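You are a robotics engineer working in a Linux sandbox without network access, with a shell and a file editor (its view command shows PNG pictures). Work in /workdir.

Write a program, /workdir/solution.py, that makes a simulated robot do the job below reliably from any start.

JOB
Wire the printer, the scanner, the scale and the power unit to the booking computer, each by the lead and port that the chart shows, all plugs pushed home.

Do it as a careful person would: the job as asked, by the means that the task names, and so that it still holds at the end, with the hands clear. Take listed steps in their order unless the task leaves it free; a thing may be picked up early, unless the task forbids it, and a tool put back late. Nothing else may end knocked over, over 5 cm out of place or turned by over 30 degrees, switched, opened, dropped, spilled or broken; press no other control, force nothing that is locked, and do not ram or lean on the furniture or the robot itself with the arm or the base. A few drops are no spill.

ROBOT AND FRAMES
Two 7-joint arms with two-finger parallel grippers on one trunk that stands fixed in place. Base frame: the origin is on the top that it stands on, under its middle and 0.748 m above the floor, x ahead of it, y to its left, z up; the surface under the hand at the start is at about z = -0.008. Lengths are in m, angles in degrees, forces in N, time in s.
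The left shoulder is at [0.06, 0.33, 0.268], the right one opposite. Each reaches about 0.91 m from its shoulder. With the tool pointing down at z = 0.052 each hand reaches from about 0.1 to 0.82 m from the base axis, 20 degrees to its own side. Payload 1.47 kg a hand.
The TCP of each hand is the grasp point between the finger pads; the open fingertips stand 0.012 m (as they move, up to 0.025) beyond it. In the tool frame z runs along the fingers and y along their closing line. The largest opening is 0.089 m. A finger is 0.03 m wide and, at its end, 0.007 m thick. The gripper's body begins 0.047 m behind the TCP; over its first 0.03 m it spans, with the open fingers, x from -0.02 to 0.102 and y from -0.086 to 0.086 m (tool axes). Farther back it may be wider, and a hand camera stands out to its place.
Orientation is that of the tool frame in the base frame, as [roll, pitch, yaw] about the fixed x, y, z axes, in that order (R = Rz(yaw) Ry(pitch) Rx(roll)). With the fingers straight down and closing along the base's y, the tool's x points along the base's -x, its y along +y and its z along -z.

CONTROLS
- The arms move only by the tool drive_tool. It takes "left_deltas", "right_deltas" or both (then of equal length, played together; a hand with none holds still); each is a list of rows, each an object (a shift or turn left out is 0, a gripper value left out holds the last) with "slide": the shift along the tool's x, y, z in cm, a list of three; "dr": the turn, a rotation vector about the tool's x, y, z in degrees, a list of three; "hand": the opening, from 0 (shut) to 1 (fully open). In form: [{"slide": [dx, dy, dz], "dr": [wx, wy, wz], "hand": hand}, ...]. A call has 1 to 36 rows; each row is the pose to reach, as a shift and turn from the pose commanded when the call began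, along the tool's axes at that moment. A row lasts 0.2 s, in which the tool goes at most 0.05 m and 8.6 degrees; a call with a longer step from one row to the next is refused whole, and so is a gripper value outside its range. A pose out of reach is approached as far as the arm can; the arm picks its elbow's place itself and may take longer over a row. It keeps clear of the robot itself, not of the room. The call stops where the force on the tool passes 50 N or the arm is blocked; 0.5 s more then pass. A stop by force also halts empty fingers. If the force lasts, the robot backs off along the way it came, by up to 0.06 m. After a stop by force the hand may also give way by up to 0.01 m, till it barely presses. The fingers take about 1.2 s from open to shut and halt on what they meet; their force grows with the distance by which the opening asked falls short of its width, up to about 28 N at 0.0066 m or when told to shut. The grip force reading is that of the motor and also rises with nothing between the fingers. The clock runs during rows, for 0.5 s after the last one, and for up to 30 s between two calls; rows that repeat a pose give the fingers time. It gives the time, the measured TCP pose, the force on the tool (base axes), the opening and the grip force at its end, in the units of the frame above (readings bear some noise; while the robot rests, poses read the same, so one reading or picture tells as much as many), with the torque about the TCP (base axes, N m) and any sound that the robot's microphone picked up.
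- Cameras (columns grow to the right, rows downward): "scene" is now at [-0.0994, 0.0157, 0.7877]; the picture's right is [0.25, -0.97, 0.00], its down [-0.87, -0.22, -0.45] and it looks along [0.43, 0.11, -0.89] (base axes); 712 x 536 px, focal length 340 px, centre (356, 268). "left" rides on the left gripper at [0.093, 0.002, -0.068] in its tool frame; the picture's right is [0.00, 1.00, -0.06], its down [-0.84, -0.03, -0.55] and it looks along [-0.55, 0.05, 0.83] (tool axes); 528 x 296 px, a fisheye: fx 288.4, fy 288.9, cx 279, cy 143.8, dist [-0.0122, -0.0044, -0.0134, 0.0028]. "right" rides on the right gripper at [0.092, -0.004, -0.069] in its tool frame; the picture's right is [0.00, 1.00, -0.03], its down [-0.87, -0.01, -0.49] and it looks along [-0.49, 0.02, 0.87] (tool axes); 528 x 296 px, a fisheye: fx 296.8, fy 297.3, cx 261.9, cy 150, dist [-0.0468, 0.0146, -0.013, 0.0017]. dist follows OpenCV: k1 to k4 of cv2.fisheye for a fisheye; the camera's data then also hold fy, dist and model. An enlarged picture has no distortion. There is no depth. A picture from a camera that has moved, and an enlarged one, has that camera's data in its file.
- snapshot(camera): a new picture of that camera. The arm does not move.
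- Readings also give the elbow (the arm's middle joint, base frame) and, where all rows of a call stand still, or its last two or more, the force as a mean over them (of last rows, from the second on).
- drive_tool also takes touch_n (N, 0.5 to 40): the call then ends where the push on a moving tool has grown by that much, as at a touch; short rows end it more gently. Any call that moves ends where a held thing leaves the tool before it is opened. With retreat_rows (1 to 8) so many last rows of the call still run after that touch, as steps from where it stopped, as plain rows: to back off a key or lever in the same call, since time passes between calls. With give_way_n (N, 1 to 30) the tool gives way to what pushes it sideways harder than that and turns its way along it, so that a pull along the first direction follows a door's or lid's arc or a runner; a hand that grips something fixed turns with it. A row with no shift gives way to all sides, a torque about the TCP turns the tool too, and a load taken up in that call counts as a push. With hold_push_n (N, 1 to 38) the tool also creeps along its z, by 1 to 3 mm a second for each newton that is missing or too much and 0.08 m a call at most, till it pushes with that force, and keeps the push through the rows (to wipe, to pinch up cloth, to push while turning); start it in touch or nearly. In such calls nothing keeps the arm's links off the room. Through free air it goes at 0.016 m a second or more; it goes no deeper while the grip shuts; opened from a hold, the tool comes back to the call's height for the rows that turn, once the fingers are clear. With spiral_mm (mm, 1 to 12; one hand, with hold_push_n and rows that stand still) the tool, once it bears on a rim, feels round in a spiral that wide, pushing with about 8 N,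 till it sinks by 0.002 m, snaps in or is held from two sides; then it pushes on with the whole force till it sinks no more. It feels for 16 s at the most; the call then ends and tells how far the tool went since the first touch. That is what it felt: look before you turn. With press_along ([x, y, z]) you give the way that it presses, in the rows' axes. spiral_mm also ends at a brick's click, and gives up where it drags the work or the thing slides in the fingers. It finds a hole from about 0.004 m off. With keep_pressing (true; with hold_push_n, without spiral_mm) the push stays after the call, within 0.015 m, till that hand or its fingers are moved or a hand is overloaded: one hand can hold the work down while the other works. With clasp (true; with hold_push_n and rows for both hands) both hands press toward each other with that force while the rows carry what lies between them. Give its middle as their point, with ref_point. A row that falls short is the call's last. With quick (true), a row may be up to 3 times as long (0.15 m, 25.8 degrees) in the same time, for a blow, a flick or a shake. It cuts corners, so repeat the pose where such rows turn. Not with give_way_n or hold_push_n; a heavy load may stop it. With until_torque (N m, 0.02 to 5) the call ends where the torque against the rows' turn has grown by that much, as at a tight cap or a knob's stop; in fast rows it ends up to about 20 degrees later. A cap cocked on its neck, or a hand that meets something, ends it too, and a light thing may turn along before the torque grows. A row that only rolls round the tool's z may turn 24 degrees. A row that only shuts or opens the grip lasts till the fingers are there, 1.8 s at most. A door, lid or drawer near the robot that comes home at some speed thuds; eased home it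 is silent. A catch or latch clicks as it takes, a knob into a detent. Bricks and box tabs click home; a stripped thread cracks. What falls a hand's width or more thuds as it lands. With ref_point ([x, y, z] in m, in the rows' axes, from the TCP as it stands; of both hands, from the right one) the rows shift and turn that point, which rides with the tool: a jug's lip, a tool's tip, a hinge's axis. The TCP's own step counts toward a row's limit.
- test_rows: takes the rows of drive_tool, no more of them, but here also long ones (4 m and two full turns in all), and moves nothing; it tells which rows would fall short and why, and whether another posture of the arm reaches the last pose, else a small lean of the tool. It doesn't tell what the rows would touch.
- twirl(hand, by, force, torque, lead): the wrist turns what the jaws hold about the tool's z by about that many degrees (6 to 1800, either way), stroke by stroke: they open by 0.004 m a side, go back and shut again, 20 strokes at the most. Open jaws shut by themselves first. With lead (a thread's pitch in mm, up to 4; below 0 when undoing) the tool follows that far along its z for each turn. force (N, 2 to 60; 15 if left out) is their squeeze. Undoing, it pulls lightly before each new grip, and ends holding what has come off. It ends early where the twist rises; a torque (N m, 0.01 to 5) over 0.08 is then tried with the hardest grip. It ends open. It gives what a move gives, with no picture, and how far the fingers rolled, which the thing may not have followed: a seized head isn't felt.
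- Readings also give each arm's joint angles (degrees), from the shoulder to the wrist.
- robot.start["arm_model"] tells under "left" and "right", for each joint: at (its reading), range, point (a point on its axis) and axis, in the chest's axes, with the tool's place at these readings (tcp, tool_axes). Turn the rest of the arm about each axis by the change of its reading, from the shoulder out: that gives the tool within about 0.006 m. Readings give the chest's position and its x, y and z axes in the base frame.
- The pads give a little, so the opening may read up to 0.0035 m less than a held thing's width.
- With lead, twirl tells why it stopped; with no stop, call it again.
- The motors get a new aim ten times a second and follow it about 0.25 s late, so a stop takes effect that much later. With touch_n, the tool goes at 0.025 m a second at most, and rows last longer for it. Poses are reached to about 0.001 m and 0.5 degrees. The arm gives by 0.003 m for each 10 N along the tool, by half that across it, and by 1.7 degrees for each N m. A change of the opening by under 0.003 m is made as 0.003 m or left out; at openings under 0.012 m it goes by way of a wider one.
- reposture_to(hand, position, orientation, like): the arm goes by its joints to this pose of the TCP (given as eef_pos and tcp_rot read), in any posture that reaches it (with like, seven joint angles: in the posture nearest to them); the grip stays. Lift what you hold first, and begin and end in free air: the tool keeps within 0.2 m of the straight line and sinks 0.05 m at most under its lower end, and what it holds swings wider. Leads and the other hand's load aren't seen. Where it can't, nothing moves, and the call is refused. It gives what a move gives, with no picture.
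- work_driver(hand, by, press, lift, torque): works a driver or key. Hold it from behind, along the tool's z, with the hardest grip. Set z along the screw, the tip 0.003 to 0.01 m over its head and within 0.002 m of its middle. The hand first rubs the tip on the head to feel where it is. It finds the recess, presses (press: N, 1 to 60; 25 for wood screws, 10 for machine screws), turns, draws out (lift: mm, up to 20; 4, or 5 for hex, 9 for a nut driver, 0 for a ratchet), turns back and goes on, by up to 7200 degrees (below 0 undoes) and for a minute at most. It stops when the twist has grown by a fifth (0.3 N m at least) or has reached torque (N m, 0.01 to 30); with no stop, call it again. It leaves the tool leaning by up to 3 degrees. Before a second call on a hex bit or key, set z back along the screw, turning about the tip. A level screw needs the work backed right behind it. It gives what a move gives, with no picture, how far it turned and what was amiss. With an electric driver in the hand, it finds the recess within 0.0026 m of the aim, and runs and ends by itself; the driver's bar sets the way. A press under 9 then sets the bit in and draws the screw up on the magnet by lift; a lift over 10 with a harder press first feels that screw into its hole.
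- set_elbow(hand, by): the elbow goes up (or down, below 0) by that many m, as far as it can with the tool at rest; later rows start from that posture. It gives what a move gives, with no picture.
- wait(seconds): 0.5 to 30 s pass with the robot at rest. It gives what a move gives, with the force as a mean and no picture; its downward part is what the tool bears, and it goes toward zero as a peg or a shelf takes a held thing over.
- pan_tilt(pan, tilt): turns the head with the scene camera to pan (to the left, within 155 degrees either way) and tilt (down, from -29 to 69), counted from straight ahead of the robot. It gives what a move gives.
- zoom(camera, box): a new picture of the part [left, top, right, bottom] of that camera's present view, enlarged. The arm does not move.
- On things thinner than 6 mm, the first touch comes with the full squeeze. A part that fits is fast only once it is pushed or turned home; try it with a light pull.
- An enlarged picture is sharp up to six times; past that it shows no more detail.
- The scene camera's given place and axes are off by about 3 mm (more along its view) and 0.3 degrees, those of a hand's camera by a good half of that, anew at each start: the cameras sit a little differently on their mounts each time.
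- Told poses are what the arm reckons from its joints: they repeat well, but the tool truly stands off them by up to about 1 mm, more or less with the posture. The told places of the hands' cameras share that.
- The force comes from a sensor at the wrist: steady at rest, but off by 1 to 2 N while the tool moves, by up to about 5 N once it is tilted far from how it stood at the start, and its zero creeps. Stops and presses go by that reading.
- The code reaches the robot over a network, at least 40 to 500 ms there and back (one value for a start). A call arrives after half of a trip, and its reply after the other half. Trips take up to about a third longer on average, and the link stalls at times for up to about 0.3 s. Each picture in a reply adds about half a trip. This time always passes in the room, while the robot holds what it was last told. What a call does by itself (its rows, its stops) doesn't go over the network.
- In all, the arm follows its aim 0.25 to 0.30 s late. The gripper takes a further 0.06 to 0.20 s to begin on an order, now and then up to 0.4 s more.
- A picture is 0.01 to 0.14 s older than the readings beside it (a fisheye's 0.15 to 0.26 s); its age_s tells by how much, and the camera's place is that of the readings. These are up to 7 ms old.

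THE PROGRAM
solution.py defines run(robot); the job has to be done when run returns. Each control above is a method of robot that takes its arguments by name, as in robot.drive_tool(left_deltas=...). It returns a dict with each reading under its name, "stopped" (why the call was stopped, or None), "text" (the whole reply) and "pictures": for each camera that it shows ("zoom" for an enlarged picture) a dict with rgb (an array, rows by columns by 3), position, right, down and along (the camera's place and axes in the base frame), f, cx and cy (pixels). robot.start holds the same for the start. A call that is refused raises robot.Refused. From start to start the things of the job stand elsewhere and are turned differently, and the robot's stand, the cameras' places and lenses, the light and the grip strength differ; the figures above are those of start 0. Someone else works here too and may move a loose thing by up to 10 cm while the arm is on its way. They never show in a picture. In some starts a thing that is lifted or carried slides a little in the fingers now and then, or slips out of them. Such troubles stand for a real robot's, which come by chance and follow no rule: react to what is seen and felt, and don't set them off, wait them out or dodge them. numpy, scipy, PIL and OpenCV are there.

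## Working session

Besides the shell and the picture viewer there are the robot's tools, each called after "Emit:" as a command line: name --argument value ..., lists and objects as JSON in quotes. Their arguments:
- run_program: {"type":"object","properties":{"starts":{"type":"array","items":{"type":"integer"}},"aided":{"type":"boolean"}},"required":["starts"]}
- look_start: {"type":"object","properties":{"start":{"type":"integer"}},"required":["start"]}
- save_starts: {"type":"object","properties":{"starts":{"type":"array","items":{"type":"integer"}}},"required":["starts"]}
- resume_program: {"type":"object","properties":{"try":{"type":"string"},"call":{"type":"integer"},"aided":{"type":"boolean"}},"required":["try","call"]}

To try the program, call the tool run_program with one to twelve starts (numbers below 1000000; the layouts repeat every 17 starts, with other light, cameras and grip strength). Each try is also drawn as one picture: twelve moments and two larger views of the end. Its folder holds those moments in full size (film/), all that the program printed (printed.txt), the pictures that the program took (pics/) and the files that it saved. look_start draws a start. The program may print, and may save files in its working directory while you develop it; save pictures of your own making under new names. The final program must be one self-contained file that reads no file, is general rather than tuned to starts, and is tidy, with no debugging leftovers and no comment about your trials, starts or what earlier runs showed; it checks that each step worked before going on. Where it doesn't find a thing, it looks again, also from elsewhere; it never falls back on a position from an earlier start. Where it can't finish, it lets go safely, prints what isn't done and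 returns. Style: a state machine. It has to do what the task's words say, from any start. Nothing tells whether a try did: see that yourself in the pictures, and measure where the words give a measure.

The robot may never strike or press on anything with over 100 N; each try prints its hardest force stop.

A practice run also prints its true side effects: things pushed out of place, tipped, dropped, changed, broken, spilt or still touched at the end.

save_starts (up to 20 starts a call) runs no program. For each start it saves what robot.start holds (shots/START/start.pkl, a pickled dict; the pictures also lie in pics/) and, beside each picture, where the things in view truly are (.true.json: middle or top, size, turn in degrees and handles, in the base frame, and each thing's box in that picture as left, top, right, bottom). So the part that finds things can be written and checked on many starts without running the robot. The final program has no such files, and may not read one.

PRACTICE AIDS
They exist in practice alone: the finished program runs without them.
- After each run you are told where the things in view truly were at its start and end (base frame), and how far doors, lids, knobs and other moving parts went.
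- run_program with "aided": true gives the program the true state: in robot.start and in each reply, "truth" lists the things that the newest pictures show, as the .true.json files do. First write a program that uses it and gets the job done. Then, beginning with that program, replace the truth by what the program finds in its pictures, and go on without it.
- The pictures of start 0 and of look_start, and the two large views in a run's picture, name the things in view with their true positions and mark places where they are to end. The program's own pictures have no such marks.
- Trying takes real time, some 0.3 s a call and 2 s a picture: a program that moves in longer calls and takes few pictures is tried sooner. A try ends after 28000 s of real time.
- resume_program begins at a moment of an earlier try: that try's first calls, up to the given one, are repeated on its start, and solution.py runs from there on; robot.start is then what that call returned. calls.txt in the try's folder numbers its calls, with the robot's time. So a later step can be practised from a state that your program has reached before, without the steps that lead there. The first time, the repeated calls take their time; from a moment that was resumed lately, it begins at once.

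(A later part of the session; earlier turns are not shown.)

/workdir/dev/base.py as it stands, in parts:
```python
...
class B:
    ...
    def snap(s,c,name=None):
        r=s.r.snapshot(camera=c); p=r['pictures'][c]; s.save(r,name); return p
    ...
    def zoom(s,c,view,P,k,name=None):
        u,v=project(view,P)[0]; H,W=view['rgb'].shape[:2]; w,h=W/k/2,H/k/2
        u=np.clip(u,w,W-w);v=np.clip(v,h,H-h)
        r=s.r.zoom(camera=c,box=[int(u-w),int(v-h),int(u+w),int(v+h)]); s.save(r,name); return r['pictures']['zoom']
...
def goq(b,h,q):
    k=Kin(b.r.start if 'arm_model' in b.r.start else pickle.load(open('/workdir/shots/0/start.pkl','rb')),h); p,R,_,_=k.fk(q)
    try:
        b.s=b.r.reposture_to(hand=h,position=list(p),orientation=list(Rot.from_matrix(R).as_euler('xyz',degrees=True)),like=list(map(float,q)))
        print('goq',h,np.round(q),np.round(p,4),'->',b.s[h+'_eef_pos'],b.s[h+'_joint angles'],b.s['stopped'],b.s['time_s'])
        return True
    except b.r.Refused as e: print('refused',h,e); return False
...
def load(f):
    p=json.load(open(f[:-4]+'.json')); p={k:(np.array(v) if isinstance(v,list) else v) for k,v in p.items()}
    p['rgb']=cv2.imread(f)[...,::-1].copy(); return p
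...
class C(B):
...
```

View /workdir/start0/pics/000_scene.png

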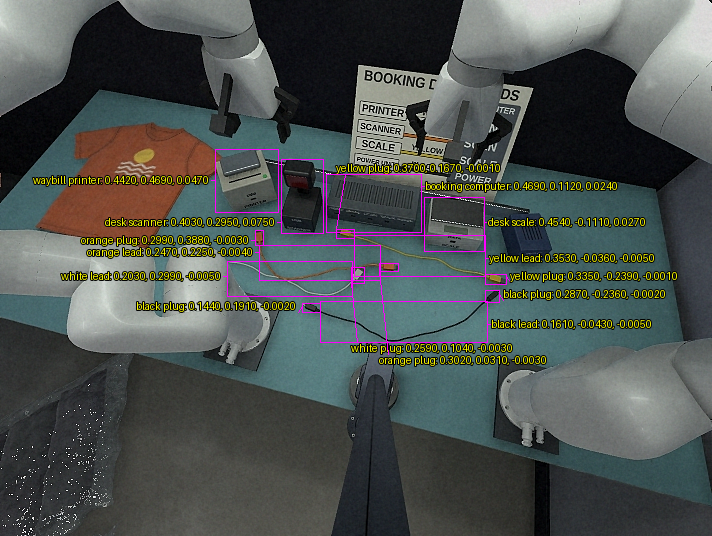

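```bash
cd /workdir && cat tmp/truth.py && python tmp/truth.py | head -150; ls shots/0 shots/0/pics runs/005_start1 runs/005_start1/pics; cat shots/0/pics/*scene*.true.json | head -c 2500
```

```text
import json,pickle
for i in range(17):
    th={}
    for c in ('scene','left','right'):
        for t in json.load(open(f'shots/{i}/pics/000_{c}.true.json'))['things']:
            th[(t['name'],tuple(t['centre']))]=t
    d=pickle.load(open(f'shots/{i}/start.pkl','rb'))
    print(i,d['left_eef_pos'],d['right_eef_pos'],d['left_tcp_rot'],d['right_tcp_rot'],d['left_joint angles'],d['right_joint angles'],d['head pan, tilt'],d['pictures']['scene']['position'],d['pictures']['scene']['f'])
    for k,t in sorted(th.items()):
        if 'lead' in t['name']: continue
        print('   ',t['name'],t['centre'],t.get('size'),t.get('yaw'),t.get('tilt'),t.get('foot_top_z'),[ (a,b) for a,b in t.items() if a not in('name','centre','size','yaw','tilt','foot_top_z','box')])
0 [0.3418, 0.3121, 0.3433] [0.3901, -0.0295, 0.3292] [-180.0, -0.1, 180.0] [180.0, 0.0, -180.0] [64.4, -53.1, -35.3, 129.1, -27.8, 97.4, -142.4] [36.9, -6.4, 5.0, 107.3, 0.6, 79.1, -138.2] [14.5, 63.4] [-0.0994  0.0157  0.7877] 339.6
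    black plug [0.144, 0.191, -0.002] [0.013, 0.013, 0.048] -8.0 90 [-0.008, 0.005] []
    black plug [0.287, -0.236, -0.002] [0.013, 0.013, 0.048] -128.0 90 [-0.008, 0.005] []
    booking computer [0.469, 0.112, 0.024] [0.24, 0.11, 0.064] -87.0 0 [-0.008, 0.056] []
    desk scale [0.454, -0.111, 0.027] [0.14, 0.11, 0.071] -86.0 0 [-0.008, 0.063] []
    desk scanner [0.403, 0.295, 0.075] [0.085, 0.11, 0.166] -85.0 0 [-0.008, 0.158] []
    orange plug [0.299, 0.388, -0.003] [0.018, 0.011, 0.047] -63.0 90 [-0.008, 0.003] []
    orange plug [0.302, 0.031, -0.003] [0.018, 0.011, 0.047] -173.0 90 [-0.008, 0.003] []
    waybill printer [0.442, 0.469, 0.047] [0.13, 0.11, 0.111] -54.0 0 [-0.008, 0.103] []
    white plug [0.209, 0.526, -0.003] [0.018, 0.011, 0.047] -9.0 90 [-0.008, 0.003] []
    white plug [0.259, 0.104, -0.003] [0.018, 0.011, 0.047] -110.0 90 [-0.008, 0.003] []
    yellow plug [0.335, -0.239, -0.001] [0.017, 0.014, 0.051] 175.0 90 [-0.008, 0.006] []
    yellow plug [0.37, 0.167, -0.001] [0.017, 0.014, 0.051] -5.0 90 [-0.008, 0.006] []
1 [0.3837, 0.0809, 0.3662] [0.345, -0.1854, 0.3599] [-179.9, 0.1, -179.9] [-180.0, 0.0, 180.0] [48.9, -13.5, -9.7, 108.3, -2.3, 84.9, -140.3] [60.8, -34.2, -23.6, 123.0, -13.0, 88.9, -138.8] [-10.8, 63.5] [-0.0986 -0.0117  0.7875] 340.6
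    black plug [0.276, -0.292, 0.004] [0.013, 0.013, 0.048] 126.0 90 [-0.003, 0.01] []
    black plug [0.318, 0.148, 0.004] [0.013, 0.013, 0.048] 41.0 90 [-0.003, 0.01] []
    booking computer [0.462, -0.062, 0.029] [0.24, 0.11, 0.064] -91.0 0 [-0.003, 0.061] []
    desk scale [0.483, -0.291, 0.033] [0.14, 0.11, 0.071] -92.0 0 [-0.003, 0.068] []
    desk scanner [0.45, 0.161, 0.08] [0.085, 0.11, 0.166] -79.0 0 [-0.003, 0.163] []
    orange plug [0.256, 0.29, 0.003] [0.018, 0.011, 0.047] 5.0 90 [-0.003, 0.008] []
    orange plug [0.295, -0.132, 0.003] [0.018, 0.011, 0.047] -175.0 90 [-0.003, 0.008] []
    waybill printer [0.431, 0.303, 0.053] [0.13, 0.11, 0.111] -66.0 0 [-0.003, 0.108] []
    white plug [0.099, -0.161, 0.003] [0.018, 0.011, 0.047] 169.0 90 [-0.003, 0.008] []
    white plug [0.206, 0.252, 0.003] [0.018, 0.011, 0.047] -51.0 90 [-0.003, 0.008] []
    yellow plug [0.305, 0.003, 0.004] [0.017, 0.014, 0.051] 21.0 90 [-0.003, 0.011] []
    yellow plug [0.366, -0.372, 0.004] [0.017, 0.014, 0.051] 151.0 90 [-0.003, 0.011] []
2 [0.3814, 0.0882, 0.3543] [0.3265, -0.2168, 0.3627] [179.9, 0.1, 179.8] [-180.0, 0.0, -180.0] [48.8, -14.9, -10.0, 111.4, -2.7, 83.3, -140.7] [59.8, -40.8, -23.4, 126.0, -15.1, 92.2, -138.9] [-4.0, 60.8] [-0.0944 -0.0046  0.7906] 313.6
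    black plug [0.281, -0.398, 0.006] [0.013, 0.013, 0.048] 137.0 90 [-0.001, 0.012] []
    black plug [0.384, 0.042, 0.006] [0.013, 0.013, 0.048] 47.0 90 [-0.001, 0.012] []
    booking computer [0.488, -0.039, 0.031] [0.24, 0.11, 0.064] -86.0 0 [-0.001, 0.063] []
    desk scale [0.479, -0.261, 0.035] [0.14, 0.11, 0.071] -95.0 0 [-0.001, 0.07] []
    desk scanner [0.475, 0.155, 0.082] [0.085, 0.11, 0.166] -86.0 0 [-0.001, 0.165] []
    orange plug [0.267, -0.145, 0.005] [0.018, 0.011, 0.047] 169.0 90 [-0.001, 0.01] []
    orange plug [0.29, 0.275, 0.005] [0.018, 0.011, 0.047] 2.0 90 [-0.001, 0.01] []
    waybill printer [0.413, 0.326, 0.055] [0.13, 0.11, 0.111] -49.0 0 [-0.001, 0.11] []
    white plug [0.212, -0.013, 0.005] [0.018, 0.011, 0.047] -177.0 90 [-0.001, 0.01] []
    white plug [0.3, 0.377, 0.005] [0.018, 0.011, 0.047] -60.0 90 [-0.001, 0.01] []
    yellow plug [0.271, -0.315, 0.006] [0.017, 0.014, 0.051] 169.0 90 [-0.001, 0.013] []
    yellow plug [0.333, 0.081, 0.006] [0.017, 0.014, 0.051] -2.0 90 [-0.001, 0.013] []
3 [0.3958, 0.4084, 0.2725] [0.4627, -0.0056, 0.2668] [-180.0, -0.1, -180.0] [-180.0, 0.0, 180.0] [-40.2, -28.2, 22.5, 134.1, 10.9, 72.7, 156.6] [25.8, 8.1, 14.0, 101.0, -2.0, 71.2, -139.7] [12.1, 60.2] [-0.0951  0.0139  0.7913] 294.5
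    black plug [0.302, 0.171, -0.003] [0.013, 0.013, 0.048] 5.0 90 [-0.01, 0.003] []
    black plug [0.347, -0.32, -0.003] [0.013, 0.013, 0.048] -175.0 90 [-0.01, 0.003] []
    desk scale [0.461, -0.088, 0.026] [0.14, 0.11, 0.071] -93.0 0 [-0.01, 0.061] []
    desk scanner [0.475, 0.335, 0.073] [0.085, 0.11, 0.166] -98.0 0 [-0.01, 0.156] []
    orange plug [0.216, 0.348, -0.004] [0.018, 0.011, 0.047] 51.0 90 [-0.01, 0.001] []
    orange plug [0.237, -0.027, -0.004] [0.018, 0.011, 0.047] -128.0 90 [-0.01, 0.001] []
    waybill printer [0.444, 0.48, 0.046] [0.13, 0.11, 0.111] -94.0 0 [-0.01, 0.101] []
    white plug [0.234, 0.429, -0.004] [0.018, 0.011, 0.047] 48.0 90 [-0.01, 0.001] []
    white plug [0.286, 0.006, -0.004] [0.018, 0.011, 0.047] -153.0 90 [-0.01, 0.001] []
    wiring chart [0.635, 0.06, 0.123] [0.42, 0.165, 0.265] -90.0 0 [-0.01, 0.256] []
    yellow plug [0.375, 0.202, -0.003] [0.017, 0.014, 0.051] 2.0 90 [-0.01, 0.004] []
    yellow plug [0.391, -0.204, -0.003] [0.017, 0.014, 0.051] -178.0 90 [-0.01, 0.004] []
4 [0.3759, 0.1097, 0.353] [0.416, -0.2027, 0.2882] [180.0, 0.0, 180.0] [-180.0, 0.0, 179.9] [51.4, -18.6, -13.6, 114.6, -4.3, 83.4, -141.0] [65.4, -25.7, -38.1, 126.0, -16.1, 75.3, -145.6] [-3.1, 63.1] [-0.097  -0.0034  0.788 ] 335.6
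    black plug [0.293, -0.367, 0.006] [0.013, 0.013, 0.048] -176.0 90 [0.0, 0.013] []
    black plug [0.391, 0.105, 0.006] [0.013, 0.013, 0.048] -30.0 90 [0.0, 0.013] []
    booking computer [0.462, -0.044, 0.032] [0.24, 0.11, 0.064] -95.0 0 [0.0, 0.064] []
    desk scale [0.468, -0.26, 0.035] [0.14, 0.11, 0.071] -92.0 0 [0.0, 0.071] []
    desk scanner [0.479, 0.149, 0.083] [0.085, 0.11, 0.166] -87.0 0 [0.0, 0.166] []
    orange plug [0.366, 0.195, 0.005] [0.018, 0.011, 0.047] -39.0 90 [0.0, 0.011] []
    orange plug [0.371, -0.176, 0.005] [0.018, 0.011, 0.047] 145.0 90 [0.0, 0.011] []
    white plug [0.094, -0.167, 0.005] [0.018, 0.011, 0.047] 172.0 90 [0.0, 0.011] []
    white plug [0.252, 0.255, 0.005] [0.018, 0.011, 0.047] -7.0 90 [0.0, 0.011] []
    wiring chart [0.64, -0.117, 0.133] [0.42, 0.165, 0.265] -91.0 0 [0.0, 0.265] []
    yellow plug [0.265, 0.087, 0.007] [0.017, 0.014, 0.051] 27.0 90 [0.0, 0.014] []
    yellow plug [0.345, -0.292, 0.007] [0.017, 0.014, 0.051] 178.0 90 [0.0, 0.014] []
5 [0.3778, 0.1038, 0.3498] [0.407, -0.2203, 0.2655] [180.0, 0.0, -180.0] [179.7, 0.2, -179.7] [51.1, -17.5, -13.1, 114.3, -3.9, 82.8, -140.9] [64.8, -29.7, -39.6, 131.8, -19.2, 72.6, -145.3] [-4.8, 61.4] [-0.0952 -0.0055  0.79  ] 271.5
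    black plug [0.263, 0.014, 0.0] [0.013, 0.013, 0.048] -6.0 90 [-0.006, 0.007] []
    black plug [0.299, -0.477, 0.0] [0.013, 0.013, 0.048] -172.0 90 [-0.006, 0.007] []
    booking computer [0.465, -0.05, 0.026] [0.24, 0.11, 0.064] -94.0 0 [-0.006, 0.058] []
    desk scale [0.442, -0.269, 0.029] [0.14, 0.11, 0.071] -90.0 0 [-0.006, 0.065] []
    desk scanner [0.425, 0.169, 0.077] [0.085, 0.11, 0.166] -88.0 0 [-0.006, 0.16] []
    orange plug [0.218, -0.169, -0.001] [0.018, 0.011, 0.047] 119.0 90 [-0.006, 0.005] []
    orange plug [0.319, 0.214, -0.001] [0.018, 0.011, 0.047] -26.0 90 [-0.006, 0.005] []
    power unit [0.391, -0.428, 0.029] [0.08, 0.11, 0.07] -91.0 0 [-0.006, 0.064] []
    white plug [0.16, -0.095, -0.001] [0.018, 0.011, 0.047] 178.0 90 [-0.006, 0.005] []
    white plug [0.22, 0.311, -0.001] [0.018, 0.011, 0.047] 47.0 90 [-0.006, 0.005] []
    yellow plug [0.226, -0.338, 0.001] [0.017, 0.014, 0.051] 111.0 90 [-0.006, 0.008] []
    yellow plug [0.381, 0.006, 0.001] [0.017, 0.014, 0.051] -16.0 90 [-0.006, 0.008] []
6 [0.3772, 0.379, 0.3162] [0.3902, -0.0382, 0.2984] [180.0, 0.0, -180.0] [-180.0, 0.1, -180.0] [-37.3, -33.9, 21.4, 130.6, 11.9, 81.6, 158.9] [36.6, -7.6, 4.6, 113.6, 0.5, 73.8, -139.0] [18.3, 60.9] [-0.0977  0.0206  0.7905] 333.5
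    black plug [0.249, 0.285, 0.003] [0.013, 0.013, 0.048] 7.0 90 [-0.004, 0.009] []
    black plug [0.284, -0.206, 0.003] [0.013, 0.013, 0.048] -168.0 90 [-0.004, 0.009] []
    booking computer [0.465, 0.134, 0.028] [0.24, 0.11, 0.064] -86.0 0 [-0.004, 0.06] []
    desk scale [0.49, -0.083, 0.032] [0.14, 0.11, 0.071] -86.0 0 [-0.004, 0.067] []
    desk scanner [0.41, 0.331, 0.079] [0.085, 0.11, 0.166] -83.0 0 [-0.004, 0.162] []
    orange plug [0.321, 0.092, 0.002] [0.018, 0.011, 0.047] 178.0 90 [-0.004, 0.007] []
    orange plug [0.339, 0.514, 0.002] [0.018, 0.011, 0.047] -2.0 90 [-0.004, 0.007] []
    waybill printer [0.588, 0.432, 0.052] [0.13, 0.11, 0.111] -93.0 0 [-0.004, 0.107] []
    white plug [0.194, 0.047, 0.002] [0.018, 0.011, 0.047] -160.0 90 [-0.004, 0.007] []
    white plug [0.298, 0.469, 0.002] [0.018, 0.011, 0.047] -5.0 90 [-0.004, 0.007] []
    yellow plug [0.291, 0.178, 0.003] [0.017, 0.014, 0.051] 8.0 90 [-0.004, 0.01] []
    yellow plug [0.371, -0.212, 0.003] [0.017, 0.014, 0.051] -144.0 90 [-0.004, 0.01] []
7 [0.3855, -0.069, 0.3283] [0.0681, -0.7299, 0.2757] [180.0, -0.1, -180.0] [179.9, -0.1, -179.7] [44.3, 7.2, 7.1, 91.8, -0.9, 81.1, -128.5] [-87.0, -14.8, -1.5, 124.5, -0.5, 70.5, 91.4] [-42.3, 50.9] [-0.1037 -0.0513  0.803 ] 276.7
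    black plug [0.348, -0.173, 0.006] [0.013, 0.013, 0.048] 1.0 90 [-0.001, 0.012] []
    black plug [0.36, -0.667, 0.006] [0.013, 0.013, 0.048] -179.0 90 [-0.001, 0.012] []
    desk scale [0.439, -0.658, 0.035] [0.14, 0.11, 0.071] -90.0 0 [-0.001, 0.07] []
    desk scanner [0.434, -0.251, 0.082] [0.085, 0.11, 0.166] -96.0 0 [-0.001, 0.165] []
    orange plug [0.302, -0.028, 0.005] [0.018, 0.011, 0.047] -17.0 90 [-0.001, 0.01] []
    orange plug [0.328, -0.418, 0.005] [0.018, 0.011, 0.047] 179.0 89 [-0.001, 0.011] []
    power unit [0.389, -0.842, 0.034] [0.08, 0.11, 0.07] -101.0 0 [-0.001, 0.069] []
    waybill printer [0.435, -0.103, 0.055] [0.13, 0.11, 0.111] -86.0 0 [-0.001, 0.11] []
    white plug [0.107, -0.646, 0.005] [0.018, 0.011, 0.047] 104.0 90 [-0.001, 0.01] []
    white plug [0.246, -0.249, 0.005] [0.018, 0.011, 0.047] -5.0 90 [-0.001, 0.01] []
    yellow plug [0.209, -0.657, 0.006] [0.017, 0.014, 0.051] -147.0 90 [-0.001, 0.013] []
    yellow plug [0.282, -0.3, 0.006] [0.017, 0.014, 0.051] -31.0 90 [-0.001, 0.013] []
8 [0.377, 0.1064, 0.3481] [0.4322, -0.1672, 0.2746] [180.0, 0.0, -179.9] [180.0, 0.0, 179.9] [51.2, -18.0, -13.3, 115.0, -4.1, 82.6, -140.9] [66.4, -17.8, -37.9, 123.3, -11.5, 71.2, -146.4] [11.3, 62.4] [-0.0974  0.0125  0.7888] 278.6
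    black plug [0.18, 0.197, 0.004] [0.013, 0.013, 0.048] 3.0 90 [-0.002, 0.011] []
    black plug [0.276, -0.279, 0.004] [0.013, 0.013, 0.048] -170.0 90 [-0.002, 0.011] []
    booking computer [0.47, -0.012, 0.03] [0.24, 0.11, 0.064] -87.0 0 [-0.002, 0.062] []
    desk scale [0.475, -0.227, 0.033] [0.14, 0.11, 0.071] -92.0 0 [-0.002, 0.069] []
    desk scanner [0.449, 0.203, 0.081] [0.085, 0.11, 0.166] -69.0 0 [-0.002, 0.164] []
    orange plug [0.209, 0.29, 0.003] [0.018, 0.011, 0.047] 6.0 89 [-0.002, 0.009] []
    orange plug [0.311, -0.113, 0.003] [0.018, 0.011, 0.047] -177.0 90 [-0.002, 0.009] []
    white plug [0.218, -0.081, 0.003] [0.018, 0.011, 0.047] 175.0 90 [-0.002, 0.009] []
    white plug [0.259, 0.38, 0.003] [0.018, 0.011, 0.047] -5.0 90 [-0.002, 0.009] []
    wiring chart [0.644, -0.063, 0.13] [0.42, 0.165, 0.265] -84.0 0 [-0.002, 0.263] []
    yellow plug [0.368, 0.11, 0.005] [0.017, 0.014, 0.051] 1.0 90 [-0.002, 0.012] []
    yellow plug [0.376, -0.297, 0.005] [0.017, 0.014, 0.051] -179.0 90 [-0.002, 0.012] []
9 [0.337, 0.2001, 0.349] [0.4205, -0.1933, 0.3096] [179.8, 0.1, 180.0] [180.0, 0.0, -180.0] [51.7, -35.7, -18.3, 126.9, -10.7, 87.5, -142.8] [65.6, -23.8, -37.1, 121.6, -14.4, 78.2, -146.0] [-3.8, 60.4] [-0.0939 -0.0044  0.7911] 345.2
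    black plug [0.253, 0.033, 0.006] [0.013, 0.013, 0.048] -42.0 90 [0.0, 0.013] []
    black plug [0.273, -0.416, 0.006] [0.013, 0.013, 0.048] -139.0 90 [0.0, 0.013] []
    booking computer [0.473, -0.011, 0.032] [0.24, 0.11, 0.064] -101.0 0 [0.0, 0.064] []
    desk scale [0.438, -0.231, 0.035] [0.14, 0.11, 0.071] -101.0 0 [0.0, 0.071] []
    desk scanner [0.492, 0.192, 0.083] [0.085, 0.11, 0.166] -111.0 0 [0.0, 0.166] []
    orange plug [0.318, -0.092, 0.005] [0.018, 0.011, 0.047] 172.0 90 [0.0, 0.011] []
    orange plug [0.387, 0.326, 0.005] [0.018, 0.011, 0.047] -9.0 90 [0.0, 0.011] []
    white plug [0.267, -0.184, 0.005] [0.018, 0.011, 0.047] -155.0 90 [0.0, 0.011] []
    white plug [0.297, 0.246, 0.005] [0.018, 0.011, 0.047] 26.0 90 [0.0, 0.011] []
    wiring chart [0.631, -0.082, 0.132] [0.42, 0.165, 0.265] -96.0 0 [0.0, 0.265] []
    yellow plug [0.312, -0.295, 0.007] [0.017, 0.014, 0.051] 169.0 90 [0.0, 0.014] []
    yellow plug [0.393, 0.092, 0.007] [0.017, 0.014, 0.051] -44.0 90 [0.0, 0.014] []
10 [0.4374, 0.1501, 0.2813] [0.3599, -0.1553, 0.35] [-180.0, 0.0, 180.0] [-179.9, 0.0, 179.9] [38.8, -11.7, -12.2, 120.3, -2.6, 71.2, -152.3] [61.3, -28.1, -23.3, 120.9, -10.9, 85.4, -138.5] [-4.9, 60.5] [-0.0941 -0.0056  0.791 ] 292.5
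    black plug [0.25, -0.415, 0.0] [0.013, 0.013, 0.048] 162.0 90 [-0.006, 0.007] []
    black plug [0.326, 0.069, 0.0] [0.013, 0.013, 0.048] -8.0 90 [-0.006, 0.007] []
    booking computer [0.474, -0.02, 0.026] [0.24, 0.11, 0.064] -94.0 0 [-0.006, 0.058] []
    desk scale [0.458, -0.242, 0.029] [0.14, 0.11, 0.071] -94.0 0 [-0.006, 0.065] []
    desk scanner [0.458, 0.187, 0.077] [0.085, 0.11, 0.166] -111.0 0 [-0.006, 0.16] []
    orange plug [0.184, -0.154, -0.001] [0.018, 0.011, 0.047] 144.0 90 [-0.006, 0.005] []
    orange plug [0.342, 0.21, -0.001] [0.018, 0.011, 0.047] -59.0 90 [-0.007, 0.005] []
    waybill printer [0.471, 0.347, 0.049] [0.13, 0.11, 0.111] -133.0 0 [-0.006, 0.105] []
    white plug [0.241, -0.013, -0.001] [0.018, 0.011, 0.047] 165.0 90 [-0.006, 0.005] []
    white plug [0.359, 0.435, -0.001] [0.018, 0.011, 0.047] -15.0 90 [-0.006, 0.005] []
    yellow plug [0.346, -0.29, 0.001] [0.017, 0.014, 0.051] -114.0 90 [-0.006, 0.008] []
    yellow plug [0.354, 0.039, 0.001] [0.017, 0.014, 0.051] -15.0 90 [-0.006, 0.008] []
11 [0.3457, 0.184, 0.3621] [0.4848, -0.0971, 0.3241] [179.9, 0.0, -180.0] [180.0, 0.0, -180.0] [72.0, -36.9, -30.3, 122.0, -17.7, 91.0, -133.4] [23.8, 1.0, 5.0, 100.0, -0.1, 79.0, -151.2] [2.0, 62.6] [-0.0964  0.0023  0.7887] 335.9
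    black plug [0.25, -0.351, -0.001] [0.013, 0.013, 0.048] -179.0 90 [-0.008, 0.005] []
    black plug [0.255, 0.138, -0.001] [0.013, 0.013, 0.048] -5.0 90 [-0.008, 0.005] []
    booking computer [0.474, 0.045, 0.024] [0.24, 0.11, 0.064] -92.0 0 [-0.008, 0.056] []
    desk scale [0.445, -0.187, 0.028] [0.14, 0.11, 0.071] -95.0 0 [-0.008, 0.063] []
    desk scanner [0.406, 0.244, 0.075] [0.085, 0.11, 0.166] -90.0 0 [-0.008, 0.158] []
    orange plug [0.305, 0.356, -0.002] [0.018, 0.011, 0.047] -29.0 90 [-0.008, 0.003] []
runs/005_start1:
calls.txt
film
film.png
pics
printed.txt
solution.py
truth.pkl

runs/005_start1/pics:
000_left.json
000_left.png
000_right.json
000_right.png
000_scene.json
000_scene.png
003_scene.json
003_scene.png
004_zoom.json
004_zoom.png
005_zoom.json
005_zoom.png
006_zoom.json
006_zoom.png
007_zoom.json
007_zoom.png
008_zoom.json
008_zoom.png

shots/0:
pics
start.pkl

shots/0/pics:
000_left.json
000_left.png
000_left.true.json
000_right.json
000_right.png
000_right.true.json
000_scene.json
000_scene.png
000_scene.true.json
{"time_s": 0.0, "things": [{"name": "white lead", "centre": [0.203, 0.299, -0.005], "corners": [[0.205, 0.505, -0.003], [0.205, 0.505, -0.003], [0.214, 0.126, -0.002], [0.238, 0.111, -0.003]], "top_z": -0.002, "box": [227, 261, 352, 296]}, {"name": "white plug", "centre": [0.209, 0.526, -0.003], "size": [0.018, 0.011, 0.047], "yaw": -9.0, "tilt": 90, "foot_top_z": [-0.008, 0.003]}, {"name": "white plug", "centre": [0.259, 0.104, -0.003], "size": [0.018, 0.011, 0.047], "yaw": -110.0, "tilt": 90, "foot_top_z": [-0.008, 0.003], "box": [351, 267, 364, 283]}, {"name": "orange lead", "centre": [0.247, 0.225, -0.004], "corners": [[0.28, 0.378, -0.003], [0.237, 0.349, -0.004], [0.299, 0.052, -0.003], [0.299, 0.052, -0.003]], "top_z": -0.002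, "box": [259, 245, 380, 280]}, {"name": "orange plug", "centre": [0.299, 0.388, -0.003], "size": [0.018, 0.011, 0.047], "yaw": -63.0, "tilt": 90, "foot_top_z": [-0.008, 0.003], "box": [255, 230, 263, 245]}, {"name": "orange plug", "centre": [0.302, 0.031, -0.003], "size": [0.018, 0.011, 0.047], "yaw": -173.0, "tilt": 90, "foot_top_z": [-0.008, 0.003], "box": [379, 263, 398, 271]}, {"name": "yellow lead", "centre": [0.353, -0.036, -0.005], "corners": [[0.368, 0.143, -0.001], [0.337, -0.215, -0.001], [0.337, -0.215, -0.001], [0.368, 0.143, -0.001]], "top_z": 0.0, "box": [354, 235, 485, 276]}, {"name": "yellow plug", "centre": [0.37, 0.167, -0.001], "size": [0.017, 0.014, 0.051], "yaw": -5.0, "tilt": 90, "foot_top_z": [-0.008, 0.006], "box": [336, 229, 354, 238]}, {"name": "yellow plug", "centre": [0.335, -0.239, -0.001], "size": [0.017, 0.014, 0.051], "yaw": 175.0, "tilt": 90, "foot_top_z": [-0.008, 0.006], "box": [485, 274, 506, 284]}, {"name": "black lead", "centre": [0.161, -0.043, -0.005], "corners": [[0.141, 0.169, -0.002], [0.141, 0.169, -0.002], [0.27, -0.223, -0.002], [0.27, -0.223, -0.002]], "top_z": 0.0, "box": [320, 301, 487, 342]}, {"name": "black plug", "centre": [0.144, 0.191, -0.002], "size": [0.013, 0.013, 0.048], "yaw": -8.0, "tilt": 90, "foot_top_z": [-0.008, 0.005], "box": [302, 303, 320, 312]}, {"name": "black plug", "centre": [0.287, -0.236, -0.002], "size": [0.013, 0.013, 0.048], "yaw": -128.0, "tilt": 90, "foot_top_z": [-0.008, 0.005], "box": [485, 290, 499, 302]}, {"name": "desk scanner", "centre": [0.403, 0.295, 0.075], "size": [0.085, 0.11, 0.166], "yaw": -85.0, "tilt": 0, "foot_top_z": [-0.008, 0.158], "box": [281, 159, 323, 233]}, {"name": "desk scale", "centre": [0.454, -0.111, 0.027], "size": [0.14, 
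```

```bash
cd /workdir && cat > tmp/aim.py <<'E'
import json,pickle,numpy as np,glob
for i in list(range(17))+[23,24,40,57,1000,5003,77777]:
    d=pickle.load(open(f'shots/{i}/start.pkl','rb')); p=d['pictures']['scene']
    a=np.array(p['position'])-np.array(p['along'])*p['position'][2]/p['along'][2]
    th={}
    for c in ('scene','left','right'):
        for t in json.load(open(f'shots/{i}/pics/000_{c}.true.json'))['things']: th[t['name']]=t
    print(i,i%17,a.round(2)[:2],d['head pan, tilt'],{k.split()[-1][:5]:(v['centre'][0],v['centre'][1],v['yaw']+90) for k,v in th.items() if 'plug' not in k and 'lead' not in k})
t=pickle.load(open('runs/005_start1/truth.pkl','rb')); print(type(t), str(t)[:600])
E
python tmp/aim.py; python tmp/truth.py | sed -n '151,240p' | grep -v '^[0-9]' | grep plug | awk '{print $1,$3,$4,$9+90}' | paste - - - - - - - -
```

```text
0 0 [0.28 0.11] [14.5, 63.4] {'scann': (0.403, 0.295, 5.0), 'scale': (0.454, -0.111, 4.0), 'compu': (0.469, 0.112, 3.0), 'print': (0.442, 0.469, 36.0)}
1 1 [ 0.29 -0.09] [-10.8, 63.5] {'scann': (0.45, 0.161, 11.0), 'scale': (0.483, -0.291, -2.0), 'compu': (0.462, -0.062, -1.0), 'print': (0.431, 0.303, 24.0)}
2 2 [ 0.35 -0.04] [-4.0, 60.8] {'scann': (0.475, 0.155, 4.0), 'compu': (0.488, -0.039, 4.0), 'scale': (0.479, -0.261, -5.0), 'print': (0.413, 0.326, 41.0)}
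3 3 [0.35 0.11] [12.1, 60.2] {'print': (0.444, 0.48, -4.0), 'scann': (0.475, 0.335, -8.0), 'scale': (0.461, -0.088, -3.0), 'chart': (0.635, 0.06, 0.0)}
4 4 [ 0.3  -0.02] [-3.1, 63.1] {'scale': (0.468, -0.26, -2.0), 'compu': (0.462, -0.044, -5.0), 'chart': (0.64, -0.117, -1.0), 'scann': (0.479, 0.149, 3.0)}
5 5 [ 0.33 -0.04] [-4.8, 61.4] {'scale': (0.442, -0.269, 0.0), 'compu': (0.465, -0.05, -4.0), 'scann': (0.425, 0.169, 2.0), 'unit': (0.391, -0.428, -1.0)}
6 6 [0.32 0.16] [18.3, 60.9] {'scann': (0.41, 0.331, 7.0), 'scale': (0.49, -0.083, 4.0), 'compu': (0.465, 0.134, 4.0), 'print': (0.588, 0.432, -3.0)}
7 7 [ 0.38 -0.49] [-42.3, 50.9] {'print': (0.435, -0.103, 4.0), 'scann': (0.434, -0.251, -6.0), 'unit': (0.389, -0.842, -11.0), 'scale': (0.439, -0.658, 0.0)}
8 8 [0.31 0.09] [11.3, 62.4] {'scale': (0.475, -0.227, -2.0), 'compu': (0.47, -0.012, 3.0), 'chart': (0.644, -0.063, 6.0), 'scann': (0.449, 0.203, 21.0)}
9 9 [ 0.35 -0.03] [-3.8, 60.4] {'scale': (0.438, -0.231, -11.0), 'chart': (0.631, -0.082, -6.0), 'scann': (0.492, 0.192, -21.0), 'compu': (0.473, -0.011, -11.0)}
10 10 [ 0.35 -0.04] [-4.9, 60.5] {'scann': (0.458, 0.187, -21.0), 'print': (0.471, 0.347, -43.0), 'compu': (0.474, -0.02, -4.0), 'scale': (0.458, -0.242, -4.0)}
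11 11 [0.31 0.02] [2.0, 62.6] {'chart': (0.629, -0.024, -1.0), 'scale': (0.445, -0.187, -5.0), 'scann': (0.406, 0.244, 0.0), 'compu': (0.474, 0.045, -2.0)}
12 12 [ 0.34 -0.23] [-24.2, 58.7] {'scann': (0.432, -0.059, 5.0), 'print': (0.467, 0.077, 7.0), 'compu': (0.476, -0.251, 4.0), 'chart': (0.663, -0.288, 4.0)}
13 13 [0.38 0.06] [5.9, 59.0] {'scann': (0.443, 0.233, 7.0), 'scale': (0.48, -0.18, -3.0), 'compu': (0.481, 0.038, 5.0), 'print': (0.434, 0.376, 3.0)}
14 14 [0.31 0.02] [2.5, 62.5] {'scale': (0.457, -0.202, 1.0), 'compu': (0.465, 0.02, 2.0), 'scann': (0.454, 0.212, -1.0), 'chart': (0.632, -0.059, 2.0)}
15 15 [0.31 0.12] [14.0, 62.1] {'scann': (0.449, 0.307, -6.0), 'chart': (0.639, 0.039, 1.0), 'print': (0.455, 0.434, -3.0), 'scale': (0.456, -0.098, 4.0)}
16 16 [ 0.34 -0.26] [-27.4, 58.1] {'print': (0.458, -0.069, 3.0), 'scann': (0.446, -0.21, 3.0), 'compu': (0.458, -0.407, -1.0)}
23 6 [0.38 0.19] [19.8, 57.7] {'scann': (0.41, 0.331, 7.0), 'scale': (0.49, -0.083, 4.0), 'chart': (0.647, 0.079, 5.0), 'compu': (0.466, 0.134, 4.0)}
orange [0.314, -0.026, 247	white [0.18, -0.078, -52	white [0.235, 0.321, 104	yellow [0.325, -0.271, 255	yellow [0.388, 0.122, 64	black [0.297, -0.121, 92	black [0.315, -0.614, -88	orange [0.336, 0.04, 102
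orange [0.397, -0.36, -65	white [0.21, -0.362, 220	white [0.297, 0.021, 39	yellow [0.362, -0.225, 93	yellow [0.364, -0.612, 233	black [0.25, 0.216, 93	black [0.296, -0.275, -85	orange [0.233, 0.314, 91
orange [0.26, -0.109, -86	white [0.271, 0.31, 125	white [0.353, -0.117, 238	yellow [0.265, 0.15, 96	yellow [0.341, -0.241, -47	black [0.249, -0.362, 252	black [0.315, 0.124, 96	orange [0.164, 0.306, 108
orange [0.292, -0.098, -72	white [0.125, -0.057, -66	white [0.188, 0.374, 108	yellow [0.383, 0.056, 90	yellow [0.386, -0.351, -90	black [0.186, 0.194, 157	black [0.272, -0.25, -47	orange [0.147, -0.027, 195
orange [0.251, 0.325, 105	white [0.226, 0.587, 131	white [0.308, 0.15, -88	yellow [0.304, -0.123, 201	yellow [0.352, 0.239, 98	black [0.299, -0.218, 102	black [0.307, -0.696, 268	orange [0.277, -0.003, 118
orange [0.371, -0.41, -81	white [0.238, -0.359, 265	white [0.331, 0.07, 101	yellow [0.277, -0.724, -72	yellow [0.286, -0.329, 73			Traceback (most recent call last):
  File "/workdir/tmp/aim.py", line 8, in <module>
    print(i,i%17,a.round(2)[:2],d['head pan, tilt'],{k.split()[-1][:5]:(v['centre'][0],v['centre'][1],v['yaw']+90) for k,v in th.items() if 'plug' not in k and 'lead' not in k})
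                                                                                                      ~^^^^^^^
KeyError: 'yaw'
```

```bash
cd /workdir && cat dev/base.py > solution.py && cat >> solution.py <<'E'
def run(robot):
    b=C(robot)
    import io,contextlib
    for h in('left','right'):
        q=b.s[h+'_joint angles']
        with contextlib.redirect_stdout(io.StringIO()):
            ok=goq(b,h,[0,-50,0,105,0,125,0])
        if not ok or b.s['stopped']: print(h,'park fail',b.s['stopped'])
    view=b.snap('scene','view')
    a=view['position']-view['along']*view['position'][2]/view['along'][2]
    for i,dy in enumerate((0.36,0,-0.40)):
        b.zoom('scene',view,np.array([0.36,a[1]-0.04+dy,0]),2.8,f'z{i}')
    b.zoom('scene',view,np.array([0.62,a[1]-0.08,0.13]),3.2,'chart')
E
```

```text
(no output)
```

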